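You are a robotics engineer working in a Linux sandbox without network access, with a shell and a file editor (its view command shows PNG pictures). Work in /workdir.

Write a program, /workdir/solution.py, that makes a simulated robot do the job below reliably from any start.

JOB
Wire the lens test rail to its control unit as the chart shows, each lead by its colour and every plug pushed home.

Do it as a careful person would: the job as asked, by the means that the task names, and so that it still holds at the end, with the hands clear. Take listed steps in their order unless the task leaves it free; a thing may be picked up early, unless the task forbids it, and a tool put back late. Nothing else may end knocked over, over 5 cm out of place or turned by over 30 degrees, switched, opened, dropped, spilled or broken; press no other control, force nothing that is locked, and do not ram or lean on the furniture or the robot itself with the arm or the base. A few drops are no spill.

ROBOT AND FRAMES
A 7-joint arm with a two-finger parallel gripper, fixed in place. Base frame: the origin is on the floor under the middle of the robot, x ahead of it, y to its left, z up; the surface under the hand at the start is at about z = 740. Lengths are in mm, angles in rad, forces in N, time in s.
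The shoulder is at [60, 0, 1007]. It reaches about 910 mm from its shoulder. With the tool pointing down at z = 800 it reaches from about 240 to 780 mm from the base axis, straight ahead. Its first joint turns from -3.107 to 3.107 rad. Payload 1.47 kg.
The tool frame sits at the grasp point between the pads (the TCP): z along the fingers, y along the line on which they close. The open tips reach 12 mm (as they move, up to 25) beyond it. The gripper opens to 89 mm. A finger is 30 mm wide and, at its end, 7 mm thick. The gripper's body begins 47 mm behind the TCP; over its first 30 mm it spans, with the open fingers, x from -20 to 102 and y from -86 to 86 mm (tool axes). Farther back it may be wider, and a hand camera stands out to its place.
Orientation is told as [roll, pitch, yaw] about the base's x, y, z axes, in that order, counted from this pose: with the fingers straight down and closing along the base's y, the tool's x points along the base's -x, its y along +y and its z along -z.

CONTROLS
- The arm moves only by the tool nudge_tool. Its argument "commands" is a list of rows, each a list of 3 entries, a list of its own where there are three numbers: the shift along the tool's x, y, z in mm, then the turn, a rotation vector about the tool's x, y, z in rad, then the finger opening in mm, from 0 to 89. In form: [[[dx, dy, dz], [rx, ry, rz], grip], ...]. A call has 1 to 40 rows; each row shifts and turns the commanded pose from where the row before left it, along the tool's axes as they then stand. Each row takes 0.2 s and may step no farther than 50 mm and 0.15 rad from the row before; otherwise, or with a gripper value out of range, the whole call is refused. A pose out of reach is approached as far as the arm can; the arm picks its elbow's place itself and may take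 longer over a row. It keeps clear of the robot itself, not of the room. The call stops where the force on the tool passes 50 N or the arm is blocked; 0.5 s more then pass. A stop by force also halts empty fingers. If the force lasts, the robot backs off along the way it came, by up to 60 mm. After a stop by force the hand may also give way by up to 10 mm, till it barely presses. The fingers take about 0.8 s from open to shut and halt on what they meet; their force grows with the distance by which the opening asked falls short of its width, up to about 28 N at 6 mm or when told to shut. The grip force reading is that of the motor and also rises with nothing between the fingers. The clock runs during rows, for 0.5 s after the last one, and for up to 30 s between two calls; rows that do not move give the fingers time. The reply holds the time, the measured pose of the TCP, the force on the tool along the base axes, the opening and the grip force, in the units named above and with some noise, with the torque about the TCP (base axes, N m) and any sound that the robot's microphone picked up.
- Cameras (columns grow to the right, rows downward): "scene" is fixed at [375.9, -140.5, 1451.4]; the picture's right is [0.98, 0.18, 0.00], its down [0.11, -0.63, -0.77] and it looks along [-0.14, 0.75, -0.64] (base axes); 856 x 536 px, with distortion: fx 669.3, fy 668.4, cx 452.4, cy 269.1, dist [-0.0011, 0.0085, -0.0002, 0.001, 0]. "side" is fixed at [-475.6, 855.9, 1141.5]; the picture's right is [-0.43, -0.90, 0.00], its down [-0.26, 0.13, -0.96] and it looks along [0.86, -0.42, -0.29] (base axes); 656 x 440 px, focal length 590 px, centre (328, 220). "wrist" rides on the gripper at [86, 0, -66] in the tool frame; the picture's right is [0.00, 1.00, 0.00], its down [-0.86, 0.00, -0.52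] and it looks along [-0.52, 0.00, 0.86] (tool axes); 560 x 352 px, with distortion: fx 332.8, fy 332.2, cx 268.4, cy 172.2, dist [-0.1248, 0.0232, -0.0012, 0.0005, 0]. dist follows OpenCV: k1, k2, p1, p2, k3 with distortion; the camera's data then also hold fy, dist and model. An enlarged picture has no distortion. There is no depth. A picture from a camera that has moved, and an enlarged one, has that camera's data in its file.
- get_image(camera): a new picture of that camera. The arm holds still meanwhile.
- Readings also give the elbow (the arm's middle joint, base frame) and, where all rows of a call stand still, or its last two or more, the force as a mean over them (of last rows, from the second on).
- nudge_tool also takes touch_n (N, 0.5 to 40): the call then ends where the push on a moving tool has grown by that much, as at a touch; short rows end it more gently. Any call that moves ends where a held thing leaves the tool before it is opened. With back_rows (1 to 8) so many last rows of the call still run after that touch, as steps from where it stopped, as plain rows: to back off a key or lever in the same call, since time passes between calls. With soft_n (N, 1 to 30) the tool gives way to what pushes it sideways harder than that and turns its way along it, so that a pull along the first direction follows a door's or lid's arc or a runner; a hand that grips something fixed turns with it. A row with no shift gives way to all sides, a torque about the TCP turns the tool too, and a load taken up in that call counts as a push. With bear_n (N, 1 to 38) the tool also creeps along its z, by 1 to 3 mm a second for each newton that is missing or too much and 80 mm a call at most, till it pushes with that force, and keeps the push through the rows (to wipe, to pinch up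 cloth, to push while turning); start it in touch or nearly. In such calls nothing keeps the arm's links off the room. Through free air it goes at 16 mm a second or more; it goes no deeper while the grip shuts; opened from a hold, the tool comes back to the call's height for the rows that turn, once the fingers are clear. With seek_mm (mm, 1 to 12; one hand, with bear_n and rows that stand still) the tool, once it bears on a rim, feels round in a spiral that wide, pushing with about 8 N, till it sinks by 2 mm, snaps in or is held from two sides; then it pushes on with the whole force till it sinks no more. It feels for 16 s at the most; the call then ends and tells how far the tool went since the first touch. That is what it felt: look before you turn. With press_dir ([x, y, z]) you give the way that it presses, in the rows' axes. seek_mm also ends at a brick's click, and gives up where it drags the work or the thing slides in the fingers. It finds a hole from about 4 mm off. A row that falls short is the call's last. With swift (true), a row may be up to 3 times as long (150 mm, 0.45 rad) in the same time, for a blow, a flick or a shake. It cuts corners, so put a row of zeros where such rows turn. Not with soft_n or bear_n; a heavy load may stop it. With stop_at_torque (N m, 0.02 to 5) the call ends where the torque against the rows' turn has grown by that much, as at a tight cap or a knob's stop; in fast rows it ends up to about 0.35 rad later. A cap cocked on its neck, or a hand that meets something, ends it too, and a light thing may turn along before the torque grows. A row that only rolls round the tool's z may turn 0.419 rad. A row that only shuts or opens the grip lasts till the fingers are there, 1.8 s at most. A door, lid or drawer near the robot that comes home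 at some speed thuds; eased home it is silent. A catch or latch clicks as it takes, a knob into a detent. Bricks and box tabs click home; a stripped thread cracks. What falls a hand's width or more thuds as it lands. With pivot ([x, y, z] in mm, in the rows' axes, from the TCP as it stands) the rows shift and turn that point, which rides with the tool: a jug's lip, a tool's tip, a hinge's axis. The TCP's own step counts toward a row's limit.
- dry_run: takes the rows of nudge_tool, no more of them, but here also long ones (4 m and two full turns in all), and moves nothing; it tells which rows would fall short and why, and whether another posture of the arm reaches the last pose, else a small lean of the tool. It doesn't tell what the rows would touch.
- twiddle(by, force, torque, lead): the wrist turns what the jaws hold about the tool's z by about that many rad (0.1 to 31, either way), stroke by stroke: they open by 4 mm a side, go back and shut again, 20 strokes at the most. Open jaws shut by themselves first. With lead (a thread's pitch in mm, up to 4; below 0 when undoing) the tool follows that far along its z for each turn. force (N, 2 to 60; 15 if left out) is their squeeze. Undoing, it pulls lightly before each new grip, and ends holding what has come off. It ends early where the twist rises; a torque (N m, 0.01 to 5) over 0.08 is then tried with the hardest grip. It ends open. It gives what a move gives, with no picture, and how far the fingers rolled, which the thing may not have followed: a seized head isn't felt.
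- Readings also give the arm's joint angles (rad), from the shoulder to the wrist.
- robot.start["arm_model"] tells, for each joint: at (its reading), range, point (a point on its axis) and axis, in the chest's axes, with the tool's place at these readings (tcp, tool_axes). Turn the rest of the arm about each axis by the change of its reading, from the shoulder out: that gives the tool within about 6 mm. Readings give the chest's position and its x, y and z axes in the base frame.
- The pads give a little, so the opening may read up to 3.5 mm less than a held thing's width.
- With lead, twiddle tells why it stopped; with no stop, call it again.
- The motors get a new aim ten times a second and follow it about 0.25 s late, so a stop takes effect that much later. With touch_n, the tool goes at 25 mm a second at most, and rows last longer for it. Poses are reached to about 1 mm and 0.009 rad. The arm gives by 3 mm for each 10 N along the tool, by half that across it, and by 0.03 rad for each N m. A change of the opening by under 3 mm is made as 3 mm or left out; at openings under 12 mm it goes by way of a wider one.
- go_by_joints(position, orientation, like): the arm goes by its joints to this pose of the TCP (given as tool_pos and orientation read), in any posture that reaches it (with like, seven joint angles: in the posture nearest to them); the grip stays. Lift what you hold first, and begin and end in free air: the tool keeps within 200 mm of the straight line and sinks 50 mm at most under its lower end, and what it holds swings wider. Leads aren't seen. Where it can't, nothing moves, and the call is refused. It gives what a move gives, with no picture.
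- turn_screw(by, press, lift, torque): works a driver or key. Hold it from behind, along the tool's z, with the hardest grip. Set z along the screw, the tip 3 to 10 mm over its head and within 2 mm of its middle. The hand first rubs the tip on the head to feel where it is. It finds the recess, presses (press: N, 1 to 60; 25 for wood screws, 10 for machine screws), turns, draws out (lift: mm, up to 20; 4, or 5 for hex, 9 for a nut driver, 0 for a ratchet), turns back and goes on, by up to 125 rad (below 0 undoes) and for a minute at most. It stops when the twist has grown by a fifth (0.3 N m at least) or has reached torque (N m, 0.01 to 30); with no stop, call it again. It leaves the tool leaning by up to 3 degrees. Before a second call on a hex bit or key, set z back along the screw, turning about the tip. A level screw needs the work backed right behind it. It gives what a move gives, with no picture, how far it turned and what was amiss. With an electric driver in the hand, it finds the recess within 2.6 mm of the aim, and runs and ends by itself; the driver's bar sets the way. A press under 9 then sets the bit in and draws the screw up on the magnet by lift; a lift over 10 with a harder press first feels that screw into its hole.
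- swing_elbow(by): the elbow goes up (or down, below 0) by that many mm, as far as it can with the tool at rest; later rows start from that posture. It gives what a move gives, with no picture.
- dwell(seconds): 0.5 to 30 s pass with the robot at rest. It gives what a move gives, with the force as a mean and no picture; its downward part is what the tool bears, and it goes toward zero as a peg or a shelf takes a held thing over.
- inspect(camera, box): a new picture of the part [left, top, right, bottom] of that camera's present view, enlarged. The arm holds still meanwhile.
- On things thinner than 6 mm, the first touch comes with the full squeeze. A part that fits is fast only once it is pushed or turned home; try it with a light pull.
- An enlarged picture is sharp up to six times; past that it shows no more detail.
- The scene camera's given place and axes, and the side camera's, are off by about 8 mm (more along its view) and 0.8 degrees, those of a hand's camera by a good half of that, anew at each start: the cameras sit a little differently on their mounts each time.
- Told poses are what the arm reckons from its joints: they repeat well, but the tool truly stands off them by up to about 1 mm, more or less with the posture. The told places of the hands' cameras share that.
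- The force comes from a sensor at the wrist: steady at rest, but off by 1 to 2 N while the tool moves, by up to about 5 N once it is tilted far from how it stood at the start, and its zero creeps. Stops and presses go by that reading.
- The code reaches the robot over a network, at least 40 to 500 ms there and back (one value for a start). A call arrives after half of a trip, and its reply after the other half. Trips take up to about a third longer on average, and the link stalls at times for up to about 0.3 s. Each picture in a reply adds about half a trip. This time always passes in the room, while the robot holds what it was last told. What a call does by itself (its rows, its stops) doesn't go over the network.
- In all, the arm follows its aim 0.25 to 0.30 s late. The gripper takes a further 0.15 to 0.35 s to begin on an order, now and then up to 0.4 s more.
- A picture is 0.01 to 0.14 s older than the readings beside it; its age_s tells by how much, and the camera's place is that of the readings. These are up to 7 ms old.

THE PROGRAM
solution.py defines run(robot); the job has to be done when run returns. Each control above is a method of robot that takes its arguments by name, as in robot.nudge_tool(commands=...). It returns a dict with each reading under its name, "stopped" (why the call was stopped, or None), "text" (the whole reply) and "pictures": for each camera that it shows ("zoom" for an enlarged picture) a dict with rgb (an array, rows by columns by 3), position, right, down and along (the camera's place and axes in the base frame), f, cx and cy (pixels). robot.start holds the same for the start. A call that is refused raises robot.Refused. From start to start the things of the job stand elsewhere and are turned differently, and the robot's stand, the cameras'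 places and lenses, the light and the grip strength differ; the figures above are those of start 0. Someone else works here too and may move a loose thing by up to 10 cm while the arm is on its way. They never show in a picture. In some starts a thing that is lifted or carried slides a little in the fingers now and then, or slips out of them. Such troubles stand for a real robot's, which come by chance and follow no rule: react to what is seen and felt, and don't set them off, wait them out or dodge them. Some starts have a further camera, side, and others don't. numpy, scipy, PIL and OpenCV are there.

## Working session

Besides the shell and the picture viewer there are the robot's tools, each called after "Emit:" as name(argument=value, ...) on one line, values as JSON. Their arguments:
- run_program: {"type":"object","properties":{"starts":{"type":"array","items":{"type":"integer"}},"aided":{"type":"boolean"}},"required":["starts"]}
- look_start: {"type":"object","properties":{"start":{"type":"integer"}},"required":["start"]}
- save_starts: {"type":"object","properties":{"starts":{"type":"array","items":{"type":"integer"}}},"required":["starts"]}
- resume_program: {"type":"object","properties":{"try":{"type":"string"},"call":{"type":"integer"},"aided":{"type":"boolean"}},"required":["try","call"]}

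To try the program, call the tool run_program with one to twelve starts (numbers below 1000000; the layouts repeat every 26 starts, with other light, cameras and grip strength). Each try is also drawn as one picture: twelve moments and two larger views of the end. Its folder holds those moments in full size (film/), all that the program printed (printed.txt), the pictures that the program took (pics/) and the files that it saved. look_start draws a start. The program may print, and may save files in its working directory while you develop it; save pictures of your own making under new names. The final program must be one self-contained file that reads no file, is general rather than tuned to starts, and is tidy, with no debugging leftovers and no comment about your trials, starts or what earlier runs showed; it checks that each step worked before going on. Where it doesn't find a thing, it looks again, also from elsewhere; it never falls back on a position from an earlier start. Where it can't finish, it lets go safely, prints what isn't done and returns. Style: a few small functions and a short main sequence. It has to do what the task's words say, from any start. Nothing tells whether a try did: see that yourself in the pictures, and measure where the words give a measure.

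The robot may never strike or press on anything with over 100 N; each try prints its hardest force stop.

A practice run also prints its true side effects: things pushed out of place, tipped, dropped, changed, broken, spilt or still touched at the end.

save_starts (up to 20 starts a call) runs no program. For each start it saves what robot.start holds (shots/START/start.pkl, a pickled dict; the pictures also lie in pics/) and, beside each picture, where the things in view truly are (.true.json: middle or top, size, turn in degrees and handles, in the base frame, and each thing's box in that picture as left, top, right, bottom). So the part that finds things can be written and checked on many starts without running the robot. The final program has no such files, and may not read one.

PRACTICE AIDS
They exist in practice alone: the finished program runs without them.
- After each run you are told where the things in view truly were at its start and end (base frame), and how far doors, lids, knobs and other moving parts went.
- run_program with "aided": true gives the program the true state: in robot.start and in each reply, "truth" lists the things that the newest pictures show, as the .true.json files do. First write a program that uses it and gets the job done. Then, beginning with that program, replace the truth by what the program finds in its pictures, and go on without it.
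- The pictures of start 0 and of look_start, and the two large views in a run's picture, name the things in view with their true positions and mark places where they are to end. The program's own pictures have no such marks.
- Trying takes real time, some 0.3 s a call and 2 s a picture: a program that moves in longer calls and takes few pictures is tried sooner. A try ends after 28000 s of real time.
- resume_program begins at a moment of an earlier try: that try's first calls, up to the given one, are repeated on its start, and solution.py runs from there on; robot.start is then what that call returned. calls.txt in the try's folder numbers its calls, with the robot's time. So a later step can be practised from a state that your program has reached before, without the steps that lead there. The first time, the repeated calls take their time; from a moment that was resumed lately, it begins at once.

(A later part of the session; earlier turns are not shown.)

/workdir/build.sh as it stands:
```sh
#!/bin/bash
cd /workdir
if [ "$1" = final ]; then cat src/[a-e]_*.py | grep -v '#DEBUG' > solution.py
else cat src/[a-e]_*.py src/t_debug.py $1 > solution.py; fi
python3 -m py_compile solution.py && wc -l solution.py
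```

```bash
cd /workdir && ls && ./build.sh && wc -l solution.py src/*.py && cat src/a_base.py
```

```text
__pycache__
build.sh
coarse.py
dev.py
e1.py
e2.py
e3.py
e4.py
e5.py
e6.py
ed.py
f1.py
fix_coarse.pkl
g1.py
g2.py
g3.py
g4.py
h1.py
h2.py
h3.py
h4.py
h5.py
h6.py
h7.py
h8.py
h9.py
k1.py
kin.py
l26.py
l26b.py
lg.sh
lib0.py
m.py
mkx.py
mont.py
mont2.py
pics
pk.py
rigs26.pkl
runs
shape.py
shots
solution.py
src
src_v1
src_v2
start0
sv.py
tri0.py
tri1.py
truth26.pkl
view
x.py
x1.py
x10.py
x11.py
x12.py
x13.py
x2.py
x3.py
x4.py
x5.py
x6.py
x7.py
x8.py
x9.py
1087 solution.py
  1087 solution.py
   266 src/a_base.py
   141 src/b_rig.py
   211 src/c_see.py
   199 src/d_plan.py
   233 src/e_do.py
    23 src/t1.py
    37 src/t_debug.py
  2197 total
"""Wires the lens test rail to its control unit. Lengths in mm, angles in rad, forces in N."""
from collections import deque, namedtuple
from itertools import product

import cv2
import numpy as np
from scipy.optimize import least_squares
from scipy.spatial.transform import Rotation

# The chart: each lead's colour and the two sockets that it joins.
CHART = {"yellow": ("WHEEL", "PORT 1"), "red": ("LAMP", "PORT 2"),
         "white": ("CAMERA", "PORT 3"), "blue": ("MOTOR", "PORT 4")}

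# The rig's frame: origin on the bench under PORT 1, x into the sockets' face, y to the left, z up.
# Each socket: its y and half the width and height of its opening.
SOCKETS = {"LAMP": (333, 3.3, 3.3), "WHEEL": (259, 3.3, 3.3), "MOTOR": (185, 2.25, 2.25),
           "CAMERA": (111, 6.55, 2.8), "PORT 1": (0, 3.3, 3.3), "PORT 2": (-56, 3.3, 3.3),
           "PORT 3": (-112, 6.55, 2.8), "PORT 4": (-168, 2.25, 2.25)}
SOCKET_HEIGHT = 48.0
BENCH_HEIGHT, BENCH_DEPTH = 740.0, 270.0
# The room that the rig takes up, as blocks: the x of the front, the range of y and the height.
RIG_BLOCKS = [(0, -215, 65, 105), (0, 65, 372, 78), (7, 65, 272, 138), (7, 272, 308, 121), (7, 308, 372, 131)]
# How the rig looks from afar: boxes (x, y and z ranges) and their colours.
PALE, BENCH, NAVY = (200, 200, 195), (40, 95, 100), (35, 70, 100)
RIG_LOOKS = [((8, 8), (-190, 22), (98, 98), PALE), ((122, 122), (-190, 22), (98, 98), PALE),
             ((0, 0), (-190, 22), (14, 90), PALE), ((0, 0), (91, 131), (38, 68), PALE),
             ((0, 0), (165, 205), (38, 68), (105, 105, 115)), ((0, 0), (239, 279), (38, 68), (50, 50, 55)),
             ((0, 0), (313, 353), (38, 68), NAVY), ((10, 10), (313, 353), (80, 115), NAVY),
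             ((-25, -12), (-220, 380), (0, 0), BENCH), ((-10, 40), (-240, -225), (0, 0), BENCH),
             ((-10, 30), (400, 410), (0, 0), BENCH)]

# Each kind of plug: half the width and height of its body, and the length of its pin.
# A plug's frame: origin at the front of its body, x along the pin.
Shape = namedtuple("Shape", "wide high pin")
PLUGS = {"yellow": Shape(6.5, 6.5, 10), "red": Shape(6.5, 6.5, 10),
         "white": Shape(8.5, 5.0, 9), "blue": Shape(6.5, 6.5, 14)}
BODY, RELIEF, CABLE, LEAD, STRIDE = 30.0, 10.0, 4.0, 610.0, 6.0
# For each colour, the mix of red, green and blue that sets it off from the bench and the fingers.
TINTS = {"yellow": (0.6, 0.4, -1), "red": (1, -0.5, -0.5), "white": (1, -0.5, 0), "blue": (-0.1, -0.9, 1)}

# A plug is held GRIP_BACK behind its front, with the hand leaning back from it by LEAN to clear the rig.
GRIP_BACK, LEAN = 21.0, 0.12
# The hand with its fingers nearly shut, as boxes in the tool's frame.
TIP, FINGER_HALF, FINGER_THICK = 25.3, 15.0, 7.0
HAND = [((-16, 16), (-18, 18), (12, 25)), ((-16, 16), (-24, 24), (-5, 12)), ((-14, 14), (-42, 42), (-22, -22)),
        ((-12, 12), (-62, 62), (-42, -42)), ((-22, 28), (-53, 53), (-125, -47)), ((77, 100), (-14, 14), (-83, -68)),
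        ((28, 111), (-14, 14), (-102, -89)), ((-57, -33), (-20, 20), (-123, -85))]
WRIST_REACH = 690.0
# The pushes that are tried on a plug, each with the angle by which it is rocked meanwhile.
PUSHES = ((12, 0), (16, 0), (20, 0), (20, 0.05), (22, 0.1), (25, 0.05))
# The pull on a lead at which the arm stops, and the least pitch of a held plug that the camera can tell.
TUG, PITCH_DOUBT = 7.0, 0.1

SHOULDER = np.array([60.0, 0.0, 1007.0])
LENS = np.array([86.0, 0.0, -66.0])
X, Y, Z = np.eye(3)


class Trouble(Exception):
    """A step did not work."""


# ---------------------------------------------------------------- geometry

def turned(vector):
    return Rotation.from_rotvec(vector).as_matrix()


def wrapped(angle):
    return (angle + np.pi) % (2 * np.pi) - np.pi


def bearing(vector):
    return np.arctan2(vector[1], vector[0])


class Pose(namedtuple("Pose", "p R")):
    """A place and its axes. pose(points) takes points out of that frame, pose.local(points) into it."""

    def __call__(self, points):
        return np.asarray(points, float) @ self.R.T + self.p

    def local(self, points):
        return (np.asarray(points, float) - self.p) @ self.R

    def times(self, inner):
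        return Pose(self(inner.p), self.R @ inner.R)

    def shifted(self, by):
        return Pose(self.p + by, self.R)

    @property
    def inverse(self):
        return Pose(-self.p @ self.R, self.R.T)

    @property
    def heading(self):
        return bearing(self.R[:, 0])


def level(place, heading):
    return Pose(np.array(place, float), turned(Z * heading))


def hand_axes(heading, lean=0.0, roll=0.0):
    """Fingers down and the hand camera towards heading; lean tips the fingers that way, roll to its left."""
    return turned(Z * heading) @ turned(X * roll) @ turned(-Y * lean) @ np.diag([1.0, -1.0, -1.0])


def viewpoint(target, axes, distance, angle):
    """The hand's pose that puts its camera at distance from target, seeing it at that angle from the tool's z."""
    return Pose(target - axes @ (distance * np.array([-np.sin(angle), 0, np.cos(angle)]) + LENS), axes)


def within_reach(hand):
    return np.linalg.norm(hand((0, 0, -247)) - SHOULDER) < WRIST_REACH


def outward(hand):
    """The bearing of the arm for that pose of the hand."""
    return bearing(hand((0, 0, -120)) - SHOULDER)


def lattice(ranges, step):
    """Evenly spread points in the box with these ranges."""
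    return np.array(list(product(*[np.linspace(a, b, int(np.ceil((b - a) / step)) + 1) for a, b in ranges])))


class View:
    """A picture with its camera."""

    def __init__(self, data, mount_error=np.zeros(6)):
        self.data, self.rgb = data, data["rgb"]
        axes = np.array([data["right"], data["down"], data["along"]], float).T
        self.camera = Pose(data["position"] + axes @ mount_error[:3], axes @ turned(mount_error[3:]))

    def pixels(self, points):
        c = self.camera.local(points)
        return c[..., :2] / np.maximum(c[..., 2:], 1) * self.data["f"] + (self.data["cx"], self.data["cy"])

    def shows(self, points, margin=0):
        at = self.pixels(points)
        return np.all((at >= margin) & (at <= np.array(self.rgb.shape[1::-1]) - 1 - margin), axis=-1)

    def spot(self, pixels, height):
        """Where the rays through these pixels meet the level plane at that height."""
        at = (np.asarray(pixels, float) - (self.data["cx"], self.data["cy"])) / self.data["f"]
        rays = np.insert(at, 2, 1, axis=-1) @ self.camera.R.T
        return self.camera.p + rays * (height - self.camera.p[2]) / np.minimum(rays[..., 2:], -0.01)

    def grain(self, point):
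        """The size of a pixel at that point."""
        return self.camera.local(point)[2] / self.data["f"]

    def sample(self, points, image=None):
        """The picture's values at a two-dimensional array of points in space."""
        image = self.rgb if image is None else image
        return cv2.remap(image.astype(np.float32), self.pixels(points).astype(np.float32), None, cv2.INTER_LINEAR)


def sheet(pose, xs, ys):
    """Points in the xy plane of pose; rows follow ys and columns xs."""
    x, y = np.meshgrid(xs, ys)
    return pose(np.dstack([x, y, 0 * x]))


def mean_under(image, mask):
    """The image's mean under the mask, for each place of the mask within the image."""
    return cv2.matchTemplate(np.float32(image), np.float32(mask) / np.float32(mask.sum()), cv2.TM_CCORR)


def peaks(score, least, apart, most):
    """Rows and columns of the highest local maxima, the highest first."""
    score = np.float32(score)
    rows, columns = np.nonzero((score >= cv2.dilate(score, np.ones((apart, apart)))) & (score > least))
    order = np.argsort(-score[rows, columns])[:most]
    return rows[order], columns[order]


# ---------------------------------------------------------------- the arm

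class Arm:
    def __init__(self, robot):
        self.robot, self.reading, self.opening = robot, robot.start, 89.0
        self.mount_error, self.sounds = np.zeros(6), ""
        self.wrist = robot.start["pictures"]["wrist"]
        self.lens_axes = self.pose.R.T @ View(self.wrist).camera.R

    @property
    def pose(self):
        axes = Rotation.from_euler("xyz", self.reading["orientation"]).as_matrix() @ np.diag([-1.0, 1.0, -1.0])
        return Pose(np.array(self.reading["tool_pos"], float), axes)

    @property
    def force(self):
        return np.array(self.reading["contact_force"], float)

    def note(self, reply):
        self.reading = reply
        self.sounds += str(reply.get("heard") or "")

    def send(self, steps, **options):
        """Runs (shift, turn) steps in the tool's axes; tells whether all of them ran."""
        rows = [[list(map(float, shift)), list(map(float, turn)), float(self.opening)] for shift, turn in steps]
        for first in range(0, len(rows), 40):
            self.note(self.robot.nudge_tool(commands=rows[first:first + 40], **options))
            if self.reading["stopped"]:
                return False
        return True

    def hold(self, rows=2, **options):
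        return self.send([(0 * X, 0 * X)] * rows, **options)

    def grip(self, opening):
        self.opening = opening
        self.hold(1)
        return self.reading["width"]

    def swing(self, goal):
        """The turn about the vertical that leads to goal within the range of the last joint."""
        now = self.pose
        turn = wrapped(goal.heading - now.heading)
        if abs(turn) < 0.6:
            return turn
        joint = -self.reading["joint angles"][6]
        twist = joint + wrapped(now.heading - outward(now) - joint)
        return wrapped(goal.heading - outward(goal)) - twist + wrapped(outward(goal) - outward(now))

    def move(self, goal, step=40.0, **options):
        """Goes straight to goal; tells whether it got there without a stop."""
        start, swing = self.pose, self.swing(goal)
        tilt = Rotation.from_matrix(start.R.T @ turned(-Z * swing) @ goal.R).as_rotvec()
        turn = (abs(swing) + np.linalg.norm(tilt)) / min(0.14, 0.04 + step / 300)
        count = int(np.ceil(max(np.linalg.norm(goal.p - start.p) / step, turn, 1)))
        axes = [turned(Z * swing * t) @ start.R @ turned(tilt * t) for t in np.linspace(0, 1, count + 1)]
        steps = [(a.T @ (goal.p - start.p) / count, Rotation.from_matrix(a.T @ b).as_rotvec())
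                 for a, b in zip(axes, axes[1:])]
        return self.send(steps + [(0 * X, 0 * X)], **options)

    def travel(self, goal):
        """Goes to goal through the air above the rig, into the posture with the elbow up."""
        out = outward(goal)
        angles = Rotation.from_matrix(goal.R @ np.diag([-1.0, 1.0, -1.0])).as_euler("xyz")
        posture = [out, 0.3, 0.0, 1.8, 0.0, 1.1, wrapped(out - goal.heading)]
        try:
            self.note(self.robot.go_by_joints(position=goal.p.tolist(), orientation=angles.tolist(),
                                              like=list(map(float, posture))))
            self.hold(1)
        except self.robot.Refused:
            self.move(goal)
        if np.linalg.norm(self.pose.p - goal.p) > 25:
            raise Trouble("a viewpoint is out of reach")

    def photograph(self, points=None):
        """An undistorted picture from the hand camera, enlarged to the given points."""
        size = np.array(self.wrist["rgb"].shape[1::-1])
        low, high = 0 * size, size
        if points is not None:
            c = Pose(self.pose(LENS), self.pose.R @ self.lens_axes).local(points)
            at = np.clip(c[:, :2] / np.maximum(c[:, 2:], 1), -1, 1)
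            at *= 1 + self.wrist.get("dist", [0])[0] * (at ** 2).sum(1, keepdims=True)
            at = at * self.wrist["f"] + (self.wrist["cx"], self.wrist["cy"])
            low, high = np.clip(at.min(0), 0, size - 40), np.clip(at.max(0), 40, size)
        reply = self.robot.inspect(camera="wrist", box=[int(v) for v in (*low, *high)])
        return View(reply["pictures"]["zoom"], self.mount_error)
```

```bash
cd /workdir && cat src/d_plan.py src/e_do.py src/t_debug.py
```

```text
# ---------------------------------------------------------------- choosing what to take, where and how

# The state of the job: filled names the sockets that hold their plug, tried the places of the latest grips.
Job = namedtuple("Job", "arm rig filled tried")
# A loose end of a lead: its plug's pose (None if hidden), the lead's course from there and the socket it is for.
End = namedtuple("End", "colour plug line socket")
# A grip: the hand's pose with the fingertips down, half the width of what it takes, and where that lies.
Grip = namedtuple("Grip", "hand wide spot")
HAND_POINTS = np.vstack([lattice(box, 12) for box in HAND])


def opening_for(wide):
    return 2 * wide + 8


def grip_at(place, heading, lean, roll, wide, raised=0.0):
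    """The grip round place, on the axis of something that lies on the bench; the fingertips are raised off that."""
    axes = hand_axes(heading, lean, roll)
    outer = opening_for(wide) / 2 + FINGER_THICK
    corners = lattice([(-FINGER_HALF, FINGER_HALF), (-outer, outer), (TIP, TIP)], 100) @ axes.T
    height = BENCH_HEIGHT + raised - corners[:, 2].min()
    return Grip(Pose(place + axes[:, 2] * (height - place[2]) / axes[2, 2], axes), wide, level(place, heading))


def keeps_clear(job, hand, margin):
    """Whether the hand keeps off the rig and off the plugs in it."""
    x, y, z = job.rig.local(hand(HAND_POINTS)).T
    hits = [(x > front - margin) & (y > right) & (y < left) & (z < top) for front, right, left, top in RIG_BLOCKS]
    hits += [(x > -BODY - RELIEF - 12) & (abs(y - SOCKETS[name][0]) < 14) & (abs(z - SOCKET_HEIGHT) < 12)
             for name in job.filled]
    return not np.any(hits)


def feasible(job, hand, margin=4):
    return within_reach(hand) and abs(wrapped(hand.heading - outward(hand))) < 2.95 and keeps_clear(job, hand, margin)


def has_room(sight, colour, grip):
    """Whether the fingers would come down on bare bench, with no other lead between them."""
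    outer = opening_for(grip.wide) / 2 + FINGER_THICK + 1.5
    length = (-FINGER_HALF - 2.5, FINGER_HALF + 2.5)
    under = grip.spot(flat((length, (grip.wide + sight.fringe, outer))))
    between = grip.spot(flat((length, (1, grip.wide + sight.fringe))))
    foreign = sight.amount("leads", between) - sight.amount(colour, between)
    return (sight.amount("bench", under) < 0.5).sum() < 3 and (foreign > 0.6).sum() < 4


def pin_is_free(sight, colour, plug):
    """Whether no cable lies across the plug's front end."""
    wide, _, pin = PLUGS[colour]
    beside = plug(flat(((-4, pin - 3), (wide + sight.fringe,) * 2), step=1))
    return (sight.amount("bench", beside) < 0.5).sum() < 3


def lies_on_top(sight, colour, plug):
    """Whether nothing lies on the plug's body, and no more than a cable beside it."""
    wide = PLUGS[colour].wide
    top = sight.amount(colour, plug(flat(((-BODY + 2, -2), (1, wide - 3)))))
    beside = sight.amount("bench", plug(flat(((-BODY - 5, 0), (wide + sight.fringe, wide + 12))))).reshape(2, -1)
    return top.min() > 0.3 and beside.mean(1).min() > 0.4


def times_tried(job, grip):
    return sum(np.linalg.norm(grip.hand.p - place) < 10 for place in job.tried)


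def insertion_roll(rig, colour, name):
    """The least roll of the hand about a round plug's axis with which the arm reaches that socket."""
    socket = socket_pose(rig, name)
    for roll in np.arange(0, 0.6, 0.05) * np.sign(-socket.local(SHOULDER)[1]) * (colour != "white"):
        axes = hand_axes(rig.heading, LEAN, roll)
        if within_reach(Pose(socket(X * (12 - GRIP_BACK)) - axes[:, 2] * (TIP - 4), axes)):
            break
    return roll


def plug_grip(job, end):
    """The most upright grip that takes the plug as it has to be held for its socket, or None."""
    rolls = (0,) if end.colour == "white" else (0, 0.1, -0.1, 0.2, -0.2)
    grips = (grip_at(end.plug(-X * GRIP_BACK), end.plug.heading, LEAN, roll, PLUGS[end.colour].wide) for roll in rolls)
    return next((grip for grip in grips if feasible(job, grip.hand)), None)


def lies_ready(job, sight, end):
    """Whether the plug can be taken and put in from where it lies."""
    grip = end.plug and plug_grip(job, end)
    return bool(grip and times_tried(job, grip) < 2 and has_room(sight, end.colour, grip))


def lead_grip(job, sight, colour, part, back):
    """The most upright free grip on the part of a lead that is back from its plug's front, or None.
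    Where cables lie beside a plug, the fingertips stay above them."""
    def upright(place, rolls, wide, raised=0.0):
        grips = (grip_at(place, part.heading + flip, 0, roll, wide, raised) for roll in rolls for flip in (0, np.pi))
        return next((grip for grip in grips if feasible(job, grip.hand)), None)

    def with_room(*grips):
        return next((grip for grip in grips if grip and has_room(sight, colour, grip)), None)

    if back > BODY:
        return with_room(*[upright(part.p, (0, 0.1, -0.1), wide) for wide in (3.5, 7.5)])
    wide, high, _ = PLUGS[colour]
    axis = part.shifted(Z * (BENCH_HEIGHT + high - part.p[2]))
    grip = with_room(upright(axis.p, sorted(np.arange(-6, 7) / (30 if colour == "white" else 10), key=abs), wide))
    if not grip and back == 3 * STRIDE and lies_on_top(sight, colour, Pose(axis(X * back), axis.R)):
        return upright(axis.p, (0,), wide, CABLE + 2.8)
    return grip


def free_part(job, sight, end):
    """The pose of the free part of a lead nearest to its plug, and how far back from the plug's front that is."""
    for index in (3, 4, 2, 5, 1, *range(8, min(len(end.line) - 2, 75))):
        back, chord = index * STRIDE, np.subtract(*end.line[max(index - 2, 0):index + 3][[0, -1]])
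        part = level(end.line[index], bearing(chord))
        grip = np.linalg.norm(chord) > 2.5 * STRIDE and lead_grip(job, sight, end.colour, part, back)
        if grip and not times_tried(job, grip):
            return part, back
    return None


def free_place(job, sight, colour, start, back, hand):
    """Where to lay down a lead that hand holds back from its plug's front, if now it lies as start:
    the hand's pose there and the plug's."""
    places = job.rig(lattice([(-205, -75), (-240, 370), (0, 0)], 10))
    guesses = np.array([(x, y, start.heading + turn) for x, y, _ in places for turn in np.linspace(-1.2, 1.2, 7)])
    zones = [(((-48, 16), (2, 22)), 4, 1500), (((-60, 28), (2, 36)), 6, 300 + 3 * back),
             (((-back - 18, -back + 18), (2, 16)), 4, 500), (((-back - 100, -back), (3, 9)), 6, 100)]
    cost = sum(weight * (1 - sight.amount("bench", spread(guesses, flat(zone, step=step), BENCH_HEIGHT + 3)).mean(1))
               for zone, step, weight in zones)
    holds = spread(guesses, -X[None] * back, BENCH_HEIGHT + CABLE)[:, 0]
    cost += 0.25 * np.linalg.norm(holds - start.p, axis=1) + 15 * abs(guesses[:, 2] - start.heading)
    for name in job.filled:
        apart = np.linalg.norm(holds - socket_pose(job.rig, name).p, axis=1)
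        cost += 2 * np.maximum(150 - apart, 0) + 3 * np.maximum(apart + back + 130 - LEAD, 0) * (name in CHART[colour])
    for index in np.argsort(cost):
        plug = level((*guesses[index, :2], BENCH_HEIGHT + PLUGS[colour].high), guesses[index, 2])
        laying = grip_at(holds[index], hand.heading + plug.heading - start.heading, 0, 0, 8).hand
        taking = grip_at(plug(-X * GRIP_BACK), plug.heading, LEAN, 0, 8).hand
        if feasible(job, laying, 10) and feasible(job, taking, 15):
            log("free place", job.rig.local(plug.p).round(), np.degrees(wrapped(plug.heading - job.rig.heading)).round(), cost[index].round()) #DEBUG
            return laying, plug
    raise Trouble("no free place on the bench")


def loose_ends(job, sight):
    """The loose plugs in sight, each with the socket that leaves its lead uncrossed."""
    ends = []
    for colour, names in CHART.items():
        names = [name for name in names if name not in job.filled]
        plugs = find_plugs(sight, job.rig, colour)[:len(names)] if names else []
        for plug in plugs:
            line = follow_cable(sight, job.rig, colour, plug)
            headings = np.unwrap([bearing(step) for step in np.diff(line[:70], axis=0)])
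            leftmost = headings[-1] - headings[0] - sum(np.tanh(plug.local(other.p)[1] / 30) for other in plugs)
            ends.append(End(colour, plug, line, names[0] if leftmost > 0 else names[-1]))
    return ends


def hidden_ends(job, sight):
    """The loose ends of half-wired leads, found by following each lead from its socket."""
    ends, view = [], sight.layers[0][0]
    for colour, names in CHART.items():
        for wired, name in (names, names[::-1]):
            if wired in job.filled and name not in job.filled:
                start = level(view.spot(view.pixels(socket_pose(job.rig, wired).p), BENCH_HEIGHT), job.rig.heading)
                line = follow_cable(sight, job.rig, colour, start)[::-1]
                unseen = max(int(LEAD / STRIDE) - len(line), 0)
                ends.append(End(colour, None, np.pad(line, ((unseen, 0), (0, 0)), "edge"), name))
    return ends


def course(job, end):
    """Roughly where the lead will lie once that end is in its socket; between two sockets it hangs in a V."""
    names = [end.socket, *job.filled & set(CHART[end.colour])]
    corners = [job.rig((x, SOCKETS[name][0], 0)) for name, xs in zip(names, ((0, -85), (-85, 0))) for x in xs]
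    if len(names) == 1:
        corners.append(end.line[:36][-1])
    else:
        depth = np.sqrt((LEAD - 160) ** 2 - np.sum((corners[1] - corners[2]) ** 2)) / 2
        corners.insert(2, (corners[1] + corners[2]) / 2 - job.rig.R[:, 0] * depth)
    return np.vstack([np.linspace(a, b, 20) for a, b in zip(corners, corners[1:])])


def in_best_order(job, sight, ends):
    """First the ends whose leads will not come to lie on other plugs, and those that others would cover.
    Of a lead's two ends, the one for the socket on its own side goes first, and all first ends before the second."""
    def drawback(end):
        own, other = sorted(CHART[end.colour], key=lambda name: name != end.socket)
        x, (_, y, _) = job.rig.local(end.line[3])[0], job.rig.local(end.line[:50][-1])
        blocked = end.plug and plug_grip(job, end) and not lies_ready(job, sight, end)
        crossing = abs(SOCKETS[own][0] - y) > abs(SOCKETS[other][0] - y)
        return 0.4 * bool(blocked) + (1 if other in job.filled else 1.6 * crossing - 0.002 * x)

    middles = np.array([end.line[3] for end in ends])
    apart = np.array([np.linalg.norm(course(job, end)[:, None] - middles, axis=2).min(0) for end in ends])
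    covers = np.exp(-(apart / 35) ** 2) * (1 - np.eye(len(ends)))
    return [ends[i] for i in np.argsort(covers.sum(1) - 0.2 * covers.sum(0) + [drawback(end) for end in ends])]


# ---------------------------------------------------------------- handling

def rise(arm, by):
    arm.move(arm.pose.shifted(-arm.pose.R[:, 2] * by), step=25)


def let_go(arm, wide):
    arm.grip(opening_for(wide) + 2)
    rise(arm, 120)


def carry(arm, goal):
    """Takes what the fingers hold to goal, but stops if the lead gets taut or is lost; tells whether it got there."""
    return arm.reading["width"] > 0.4 and arm.move(goal, step=20, touch_n=TUG)


def close_on(arm, wide, widths):
    """Shuts the fingers on something whose width must be within widths."""
    width = arm.grip(0)
    log("width", width) #DEBUG
    if not widths[0] <= width <= widths[1]:
        let_go(arm, wide)
        raise Trouble("the fingers did not take what they should")


def pinch(arm, grip, widths):
    """Lowers the open fingers until they touch the bench, and takes what lies between them."""
    arm.opening, down = opening_for(grip.wide), grip.hand.R[:, 2]
    arm.move(grip.hand.shifted(-down * 90))
    arm.move(grip.hand.shifted(-down * 24))
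    if arm.move(grip.hand.shifted(-down * 6), step=5, touch_n=5):
        arm.move(grip.hand.shifted(down * 3), step=1, touch_n=3.5)
    log("touched", round(arm.pose.p[2] - grip.hand.p[2], 2)) #DEBUG
    if arm.pose.p[2] > grip.hand.p[2] + 2.3:
        rise(arm, 120)
        raise Trouble("the fingers came down on something")
    rolled = abs(grip.hand.R[2, 1]) > 0.15
    if rolled:
        arm.grip(2 * grip.wide + 1.5)
        arm.move(arm.pose.shifted(down * 4), step=0.7, touch_n=3)
    arm.send([(-Z * (0.9 - 0.8 * rolled + 0.3 * abs(arm.force[2])), 0 * X), (0 * X, 0 * X)])
    log("lowest", round(arm.pose.p[2] - grip.hand.p[2], 2), "roll", grip.hand.R[2, 1].round(2), arm.force) #DEBUG
    close_on(arm, grip.wide, widths)


def lift(job, back):
    """Lifts what the fingers hold off the bench, first drawing it by back from under whatever lies on its front."""
    arm = job.arm
    if back.any() and keeps_clear(job, arm.pose.shifted(back), 2):
        carry(arm, arm.pose.shifted(back + Z * 6))
    return carry(arm, arm.pose.shifted(-arm.pose.R[:, 2] * 70))


def lay_down(arm, hand, run_up, wide):
    """Lays what the fingers hold on the bench, drawing it back by run_up on the way down to that pose of the hand."""
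    if carry(arm, hand.shifted(Z * (arm.pose.p[2] - hand.p[2]) + run_up)):
        carry(arm, hand.shifted(Z * 20))
    if arm.reading["width"] > 0.4:
        arm.move(arm.pose.shifted(Z * (hand.p[2] + 3 - arm.pose.p[2])), step=5, touch_n=4)
    let_go(arm, wide)


def haul(job, sight, end, part, back):
    """Lifts or drags a plug that cannot be taken as it lies, by that part of its lead, onto free bench.
    Returns the end as it should then lie."""
    arm, hand = job.arm, lead_grip(job, sight, end.colour, part, back).hand
    log("haul", end.colour, back, job.rig.local(part.p).round()) #DEBUG
    job.tried.append(hand.p)
    close = look_down(arm, part.p, hand.heading)
    if back <= BODY:
        plug, clear = fit_plug(close, end.colour, end.line[2:4].mean(0))
        part = level(plug(-X * back), plug.heading)
    else:
        part, clear = fit_cable(close, end.colour, part)
    grip = lead_grip(job, close, end.colour, part, back)
    if clear < 0.5 or not grip:
        raise Trouble(f"the {end.colour} lead does not lie free where it was seen")
    height = np.clip(back + 25, 75, 260)
    for name in job.filled & set(CHART[end.colour]):
        span = np.linalg.norm(part.p - socket_pose(job.rig, name).p)
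        height = min(height, np.sqrt(max((LEAD - back - 80) ** 2 - span ** 2, 75 ** 2)))
    drag = np.clip(back - height - 30, 0, 120)
    lying = part if back <= BODY else level(part.p, bearing(end.line[0] - part.p))
    hand, plug = free_place(job, sight, end.colour, level(lying(-X * drag), lying.heading), back - drag, grip.hand)
    pinch(arm, grip, (2 * grip.wide - 3 if back <= BODY else 0.5, 2 * grip.wide + 1.5))
    if lift(job, -part.R[:, 0] * 25 * (back > 2 * STRIDE)) and height > 80:
        carry(arm, arm.pose.shifted(Z * (height - 75)))
    lay_down(arm, hand, plug.R[:, 0] * np.clip(back - 60, 0, height) * (drag == 0), grip.wide)
    return end._replace(plug=plug)


def pick_plug(job, end):
    """Looks closely at the plug, takes it and lifts it; returns its pose in the tool's frame."""
    arm, colour, middle = job.arm, end.colour, end.plug(-X * BODY / 2)
    place = plug_grip(job, end).hand.p
    close = look_down(arm, middle, end.plug.heading)
    near = [plug for plug in find_plugs(close, job.rig, colour) if np.linalg.norm(plug(-X * BODY / 2) - middle) < 25]
    end = end._replace(plug=near[0] if near else None)
    log("close", colour, end.socket, *[(job.rig.local(plug.p).round(1), np.degrees(wrapped(plug.heading - job.rig.heading)).round(1).item()) for plug in near]) #DEBUG
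    ready = lies_ready(job, close, end)
    job.tried.extend([place] * (1 if ready else 2))
    if not ready:
        raise Trouble(f"the {colour} plug does not lie free where it was expected")
    grip = plug_grip(job, end)
    pinch(arm, grip, (2 * grip.wide - 1.5, 2 * grip.wide + 1))
    held = Pose(arm.pose.local(end.plug.p) * (1, 0, 1), hand_axes(0, LEAN).T)
    lift(job, -end.plug.R[:, 0] * 30 * (not pin_is_free(close, colour, end.plug)))
    return held


def push_home(arm, socket, held, pin):
    """Feels the held plug into the socket, pushes it ever harder until it snaps home, and eases off again.
    The arm gives sideways under the push, so the hand is steered to keep the force along the socket's axis."""
    def push(force, aside=0 * X, rock=0.0, **options):
        axes = arm.pose.R.T
        turns = [axes @ socket.R[:, 1] * rock * part for part in [-0.25] * 4 + [0.25] * 7 + [-0.25] * 3 if rock]
        arm.send([(axes @ aside / 4, 0 * X)] * 4 + [(0 * X, turn) for turn in turns] + [(0 * X, 0 * X)] * 6,
                 bear_n=force, press_dir=(axes @ socket.R[:, 0]).tolist(), pivot=held(X * pin).tolist(), **options)
        log("push", force, socket.local(arm.pose(held.p)).round(1), ((arm.force - zero) @ socket.R).round(1), arm.sounds) #DEBUG
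        return socket.local(arm.pose(held.p))[0] + pin

    arm.sounds, zero, steered = "", arm.force, 0 * X
    if push(7) > 2.8 or push(8, seek_mm=4) > 2.8:
        for force, rock in PUSHES:
            if "snap" not in arm.sounds:
                aside = socket.R @ (0.8 * (arm.force - zero) @ socket.R * (0, 1, 1) + Z * (not rock))
                steered = steered + aside
                push(force, aside, rock)
    push(1.5, -steered)
    return "snap" in arm.sounds


def plug_in(job, sight, end):
    """Takes the plug and pushes it home in its socket, or else lays it down in front of that."""
    arm, (wide, _, pin), socket = job.arm, PLUGS[end.colour], socket_pose(job.rig, end.socket)
    seated = socket.times(Pose(0 * X, turned(X * insertion_roll(job.rig, end.colour, end.socket))))
    inward, waiting = socket.R[:, 0], level(job.rig((-120, SOCKETS[end.socket][0], 0)), socket.heading)
    spare, _ = free_place(job, sight, end.colour, waiting, GRIP_BACK, waiting)
    taken = pick_plug(job, end)
    stage = seated.times(taken.inverse).shifted(Z * 30 - inward * 65)
    for _ in range(2):
        held = carry(arm, stage) and look_in_hand(arm, end.colour, taken)
        home = held and seated.times(held.inverse)
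        if not home or not keeps_clear(job, home, 1.5):
            break
        if all(arm.move(home.shifted(-inward * (pin + gap)), step=15) for gap in (14, 7, 4)):
            if push_home(arm, socket, held, pin):
                job.filled.add(end.socket)
                return let_go(arm, wide)
            arm.move(arm.pose.shifted(-inward * (pin + 20)), step=4)
    lay_down(arm, spare, 0 * X, wide)
    if socket_gap(arm, job.rig, end.colour, end.socket) is not None:
        job.filled.add(end.socket)
    raise Trouble(f"the {end.colour} plug slipped, was held back or did not go into {end.socket}")


def press_again(job, colour, name, gap):
    """Takes a plug that stands out of its socket by gap, and pushes it home."""
    arm, (wide, _, pin), socket = job.arm, PLUGS[colour], socket_pose(job.rig, name)
    axes = hand_axes(job.rig.heading, LEAN, insertion_roll(job.rig, colour, name))
    hand = Pose(socket(-X * (gap + GRIP_BACK + 1)) - axes[:, 2] * (TIP - 8), axes)
    arm.opening = opening_for(wide) + 4
    arm.move(hand.shifted(-axes[:, 2] * 40))
    arm.move(hand, step=5, touch_n=4)
    close_on(arm, wide, (2 * wide - 1.5, 2 * wide + 1))
    push_home(arm, socket, arm.pose.inverse.times(socket.shifted(-socket.R[:, 0] * gap)), pin)
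    let_go(arm, wide)


# ---------------------------------------------------------------- the job

def find_ends(job):
    """A sight of the bench and the loose ends in it; looks from elsewhere where it sees none."""
    for y, search in ((65, loose_ends), (250, loose_ends), (-120, loose_ends), (65, hidden_ends)):
        sight = survey(job.arm, job.rig, y)
        ends = search(job, sight)
        if ends:
            return sight, in_best_order(job, sight, ends)
    raise Trouble("no loose plug seen")


def next_step(job):
    """Puts in the first plug that lies ready or can be freed by a hold near it; else frees one by any hold."""
    sight, ends = find_ends(job)
    log("ends", *[f"{e.colour[0]}>{e.socket}{job.rig.local(e.line[0])[:2].round()}{'R' if lies_ready(job, sight, e) else 'C' * bool(e.plug and not plug_grip(job, e))}" for e in ends]) #DEBUG
    for end in ends:
        if lies_ready(job, sight, end):
            return plug_in(job, sight, end)
        free = free_part(job, sight, end)
        if free and free[1] < 100:
            return plug_in(job, sight, haul(job, sight, end, *free))
    holds = [(end, *free) for end in ends + hidden_ends(job, sight) if (free := free_part(job, sight, end))]
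    if not holds:
        job.tried.clear()
        raise Trouble("no free place to take hold of a loose lead")
    haul(job, sight, *min(holds, key=lambda hold: hold[2]))


def all_home(job):
    """Looks at every socket; presses in the plugs that stand out and strikes the empty sockets off."""
    gaps = {(colour, name): socket_gap(job.arm, job.rig, colour, name) for colour in CHART for name in CHART[colour]}
    print({name: None if gap is None else round(float(gap), 1) for (_, name), gap in gaps.items()}) #DEBUG
    amiss = {socket: gap for socket, gap in gaps.items() if gap is None or gap > 1.5}
    for (colour, name), gap in amiss.items():
        job.filled.discard(name)
        if gap is not None:
            job.arm.travel(Pose(socket_pose(job.rig, name)((-50, 0, 150)), hand_axes(job.rig.heading, 0.3)))
            press_again(job, colour, name, gap)
            job.filled.add(name)
    return not amiss


def run(robot):
    robot = Logged(robot) #DEBUG
    arm = Arm(robot)
    try:
        job = Job(arm, find_rig(arm), set(), deque(maxlen=10))
    except Trouble as trouble:
        return print("Nothing is wired:", trouble)
    keep("rig", (job.rig.p, job.rig.R, arm.mount_error)) #DEBUG
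    for _ in range(24):
        if _state["bad"] >= 6: break #DEBUG
        try:
            if len(job.filled) < len(SOCKETS):
                next_step(job)
            elif all_home(job):
                return print("All four leads are wired and every plug is home.")
        except Trouble as trouble:
            print("Trying again:", trouble)
            log("TROUBLE", trouble); _state["bad"] += 1 #DEBUG
    print("Not done:", ", ".join(name for name in SOCKETS if name not in job.filled) or "a plug may not be home")


import pickle as _pickle #DEBUG
_state = {"n": 0, "clock": 0, "bad": 0}


def log(*a):
    with open("log.txt", "a") as f:
        print(f"[{_state['n']} {_state['clock']}]", *a, file=f)


def keep(name, thing):
    _pickle.dump(thing, open(name + ".pkl", "wb"))


class Logged:
    def __init__(self, robot):
        self.r, self.start, self.Refused = robot, robot.start, robot.Refused
        np.set_printoptions(suppress=True, linewidth=200)

    def __getattr__(self, name):
        def call(**k):
            _state["n"] += 1
            opts = {a: (len(b) if a == "commands" else np.round(b, 2).tolist() if not isinstance(b, str) else b) for a, b in k.items()}
            try:
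                r = getattr(self.r, name)(**k)
            except self.Refused as e:
                log("   .", name, opts, "REFUSED", e)
                raise
            _state["clock"] = r.get("clock", _state["clock"])
            if name == "inspect":
                keep(f"pic{_state['n']:03d}", r["pictures"]["zoom"])
                log("   .", name, opts["box"])
            else:
                log("   .", name[:5], opts, *[r.get(x) for x in ("tool_pos", "joint angles", "contact_force", "width", "stopped", "heard")])
            return r
        return call
```

Emit:
run_program(starts=[11,9,4,10])

```text
start 11: the program ran to its end; ended at 715 s after 322 calls; force stops 0; side effects: none; picture: runs/021_start11/film.png
truly, at the start (base frame, mm): yellow lead middle [456.0, 356.0, 742.0]; yellow plug middle [346.0, 436.0, 746.0], turned 75.0 degrees; yellow plug middle [358.0, 482.0, 746.0], turned 75.0 degrees; red lead middle [153.0, 630.0, 743.0]; red plug middle [281.0, 537.0, 746.0], turned -121.0 degrees; red plug middle [300.0, 579.0, 746.0], turned -117.0 degrees; white lead middle [386.0, 265.0, 742.0]; white plug middle [258.0, 357.0, 745.0], turned 45.0 degrees; white plug middle [292.0, 392.0, 745.0], turned 45.0 degrees; blue lead middle [100.0, 602.0, 743.0]; blue plug middle [193.0, 467.0, 746.0], turned -139.0 degrees; blue plug middle [220.0, 505.0, 746.0], turned -127.0 degrees
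truly, at the end (base frame, mm): yellow lead middle [204.0, 506.0, 773.0]; yellow plug middle [181.0, 709.0, 789.0], turned 129.0 degrees; yellow plug middle [364.0, 524.0, 788.0], turned -43.0 degrees; red lead middle [194.0, 551.0, 770.0]; red plug middle [404.0, 486.0, 789.0], turned -46.0 degrees; red plug middle [129.0, 761.0, 788.0], turned -44.0 degrees; white lead middle [248.0, 443.0, 765.0]; white plug middle [286.0, 604.0, 788.0], turned -43.0 degrees; white plug middle [442.0, 447.0, 788.0], turned -47.0 degrees; blue lead middle [266.0, 504.0, 769.0]; blue plug middle [485.0, 409.0, 788.0], turned -46.0 degrees; blue plug middle [235.0, 658.0, 788.0], turned -45.0 degrees
{'WHEEL': 0.3, 'PORT 1': 1.4, 'LAMP': -0.2, 'PORT 2': 0.5, 'CAMERA': 0.3, 'PORT 3': 1.0, 'MOTOR': -0.1, 'PORT 4': 0.3}
All four leads are wired and every plug is home.

start 9: the program ran to its end; ended at 496 s after 266 calls; force stops 0; side effects: none; picture: runs/021_start9/film.png
truly, at the start (base frame, mm): yellow lead middle [428.0, 4.0, 742.0]; yellow plug middle [467.0, 157.0, 746.0], turned -23.0 degrees; yellow plug middle [511.0, 138.0, 746.0], turned -23.0 degrees; red lead middle [440.0, 454.0, 742.0]; red plug middle [424.0, 297.0, 746.0], turned -177.0 degrees; red plug middle [472.0, 300.0, 746.0], turned -177.0 degrees; white lead middle [276.0, -9.0, 735.0]; white plug middle [337.0, 135.0, 745.0], turned -32.0 degrees; white plug middle [378.0, 109.0, 745.0], turned -32.0 degrees; blue lead middle [319.0, 365.0, 742.0]; blue plug middle [316.0, 205.0, 746.0], turned -172.0 degrees; blue plug middle [364.0, 212.0, 746.0], turned -172.0 degrees
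truly, at the end (base frame, mm): yellow lead middle [399.0, 213.0, 761.0]; yellow plug middle [530.0, 373.0, 788.0], turned -90.0 degrees; yellow plug middle [530.0, 114.0, 788.0], turned -90.0 degrees; red lead middle [419.0, 253.0, 764.0]; red plug middle [530.0, 58.0, 788.0], turned -90.0 degrees; red plug middle [530.0, 447.0, 788.0], turned -90.0 degrees; white lead middle [387.0, 123.0, 758.0]; white plug middle [530.0, 225.0, 788.0], turned -90.0 degrees; white plug middle [529.0, 2.0, 787.0], turned -90.0 degrees; blue lead middle [408.0, 139.0, 764.0]; blue plug middle [532.0, -54.0, 788.0], turned -90.0 degrees; blue plug middle [532.0, 299.0, 788.0], turned -90.0 degrees
{'WHEEL': -0.4, 'PORT 1': -0.3, 'LAMP': -0.7, 'PORT 2': -0.2, 'CAMERA': -0.2, 'PORT 3': 0.1, 'MOTOR': -0.3, 'PORT 4': -0.5}
All four leads are wired and every plug is home.

start 4: the program ran to its end; ended at 728 s after 366 calls; force stops 0; side effects: none; picture: runs/021_start4/film.png
truly, at the start (base frame, mm): yellow lead middle [442.0, 369.0, 742.0]; yellow plug middle [325.0, 476.0, 746.0], turned 39.0 degrees; yellow plug middle [363.0, 506.0, 746.0], turned 39.0 degrees; red lead middle [128.0, 667.0, 743.0]; red plug middle [209.0, 529.0, 746.0], turned -144.0 degrees; red plug middle [245.0, 567.0, 746.0], turned -146.0 degrees; white lead middle [407.0, 288.0, 742.0]; white plug middle [260.0, 345.0, 745.0], turned 60.0 degrees; white plug middle [284.0, 387.0, 745.0], turned 60.0 degrees; blue lead middle [167.0, 606.0, 744.0]; blue plug middle [211.0, 442.0, 746.0], turned -157.0 degrees; blue plug middle [247.0, 481.0, 746.0], turned -163.0 degrees
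truly, at the end (base frame, mm): yellow lead middle [261.0, 474.0, 764.0]; yellow plug middle [217.0, 673.0, 789.0], turned -44.0 degrees; yellow plug middle [400.0, 491.0, 788.0], turned -45.0 degrees; red lead middle [234.0, 527.0, 780.0]; red plug middle [439.0, 451.0, 788.0], turned 135.0 degrees; red plug middle [165.0, 726.0, 788.0], turned -43.0 degrees; white lead middle [299.0, 389.0, 758.0]; white plug middle [321.0, 569.0, 788.0], turned -45.0 degrees; white plug middle [479.0, 411.0, 788.0], turned -45.0 degrees; blue lead middle [295.0, 429.0, 762.0]; blue plug middle [520.0, 374.0, 788.0], turned -45.0 degrees; blue plug middle [271.0, 623.0, 788.0], turned -45.0 degrees
Looking for the rig again: the sockets seen do not fit the rig
Trying again: the yellow plug does not lie free where it was expected
Trying again: the yellow plug does not lie free where it was expected
{'WHEEL': -0.3, 'PORT 1': -0.5, 'LAMP': -0.7, 'PORT 2': -0.3, 'CAMERA': -0.0, 'PORT 3': -0.1, 'MOTOR': -0.3, 'PORT 4': -0.3}
All four leads are wired and every plug is home.

start 10: the program ran to its end; ended at 691 s after 368 calls; force stops 0; side effects: none; picture: runs/021_start10/film.png
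truly, at the start (base frame, mm): yellow lead middle [493.0, 279.0, 742.0]; yellow plug middle [351.0, 346.0, 746.0], turned 56.0 degrees; yellow plug middle [377.0, 386.0, 746.0], turned 56.0 degrees; red lead middle [155.0, 575.0, 743.0]; red plug middle [243.0, 461.0, 746.0], turned -154.0 degrees; red plug middle [287.0, 482.0, 746.0], turned -154.0 degrees; white lead middle [313.0, 210.0, 742.0]; white plug middle [197.0, 318.0, 745.0], turned 38.0 degrees; white plug middle [235.0, 348.0, 745.0], turned 38.0 degrees; blue lead middle [32.0, 670.0, 742.0]; blue plug middle [109.0, 530.0, 746.0], turned -143.0 degrees; blue plug middle [147.0, 559.0, 746.0], turned -143.0 degrees
truly, at the end (base frame, mm): yellow lead middle [146.0, 477.0, 767.0]; yellow plug middle [146.0, 674.0, 788.0], turned -45.0 degrees; yellow plug middle [328.0, 491.0, 788.0], turned -47.0 degrees; red lead middle [164.0, 537.0, 778.0]; red plug middle [369.0, 451.0, 788.0], turned 135.0 degrees; red plug middle [94.0, 726.0, 788.0], turned -45.0 degrees; white lead middle [226.0, 391.0, 760.0]; white plug middle [250.0, 569.0, 788.0], turned -45.0 degrees; white plug middle [408.0, 411.0, 788.0], turned -45.0 degrees; blue lead middle [225.0, 433.0, 764.0]; blue plug middle [449.0, 374.0, 788.0], turned -45.0 degrees; blue plug middle [200.0, 623.0, 788.0], turned -45.0 degrees
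{'WHEEL': 2.6, 'PORT 1': -0.0, 'LAMP': -0.2, 'PORT 2': -0.2, 'CAMERA': 0.2, 'PORT 3': -0.0, 'MOTOR': -0.1, 'PORT 4': -0.1}
{'WHEEL': -0.3, 'PORT 1': 0.1, 'LAMP': -0.3, 'PORT 2': -0.2, 'CAMERA': 0.1, 'PORT 3': 0.2, 'MOTOR': -0.2, 'PORT 4': -0.3}
All four leads are wired and every plug is home.
```

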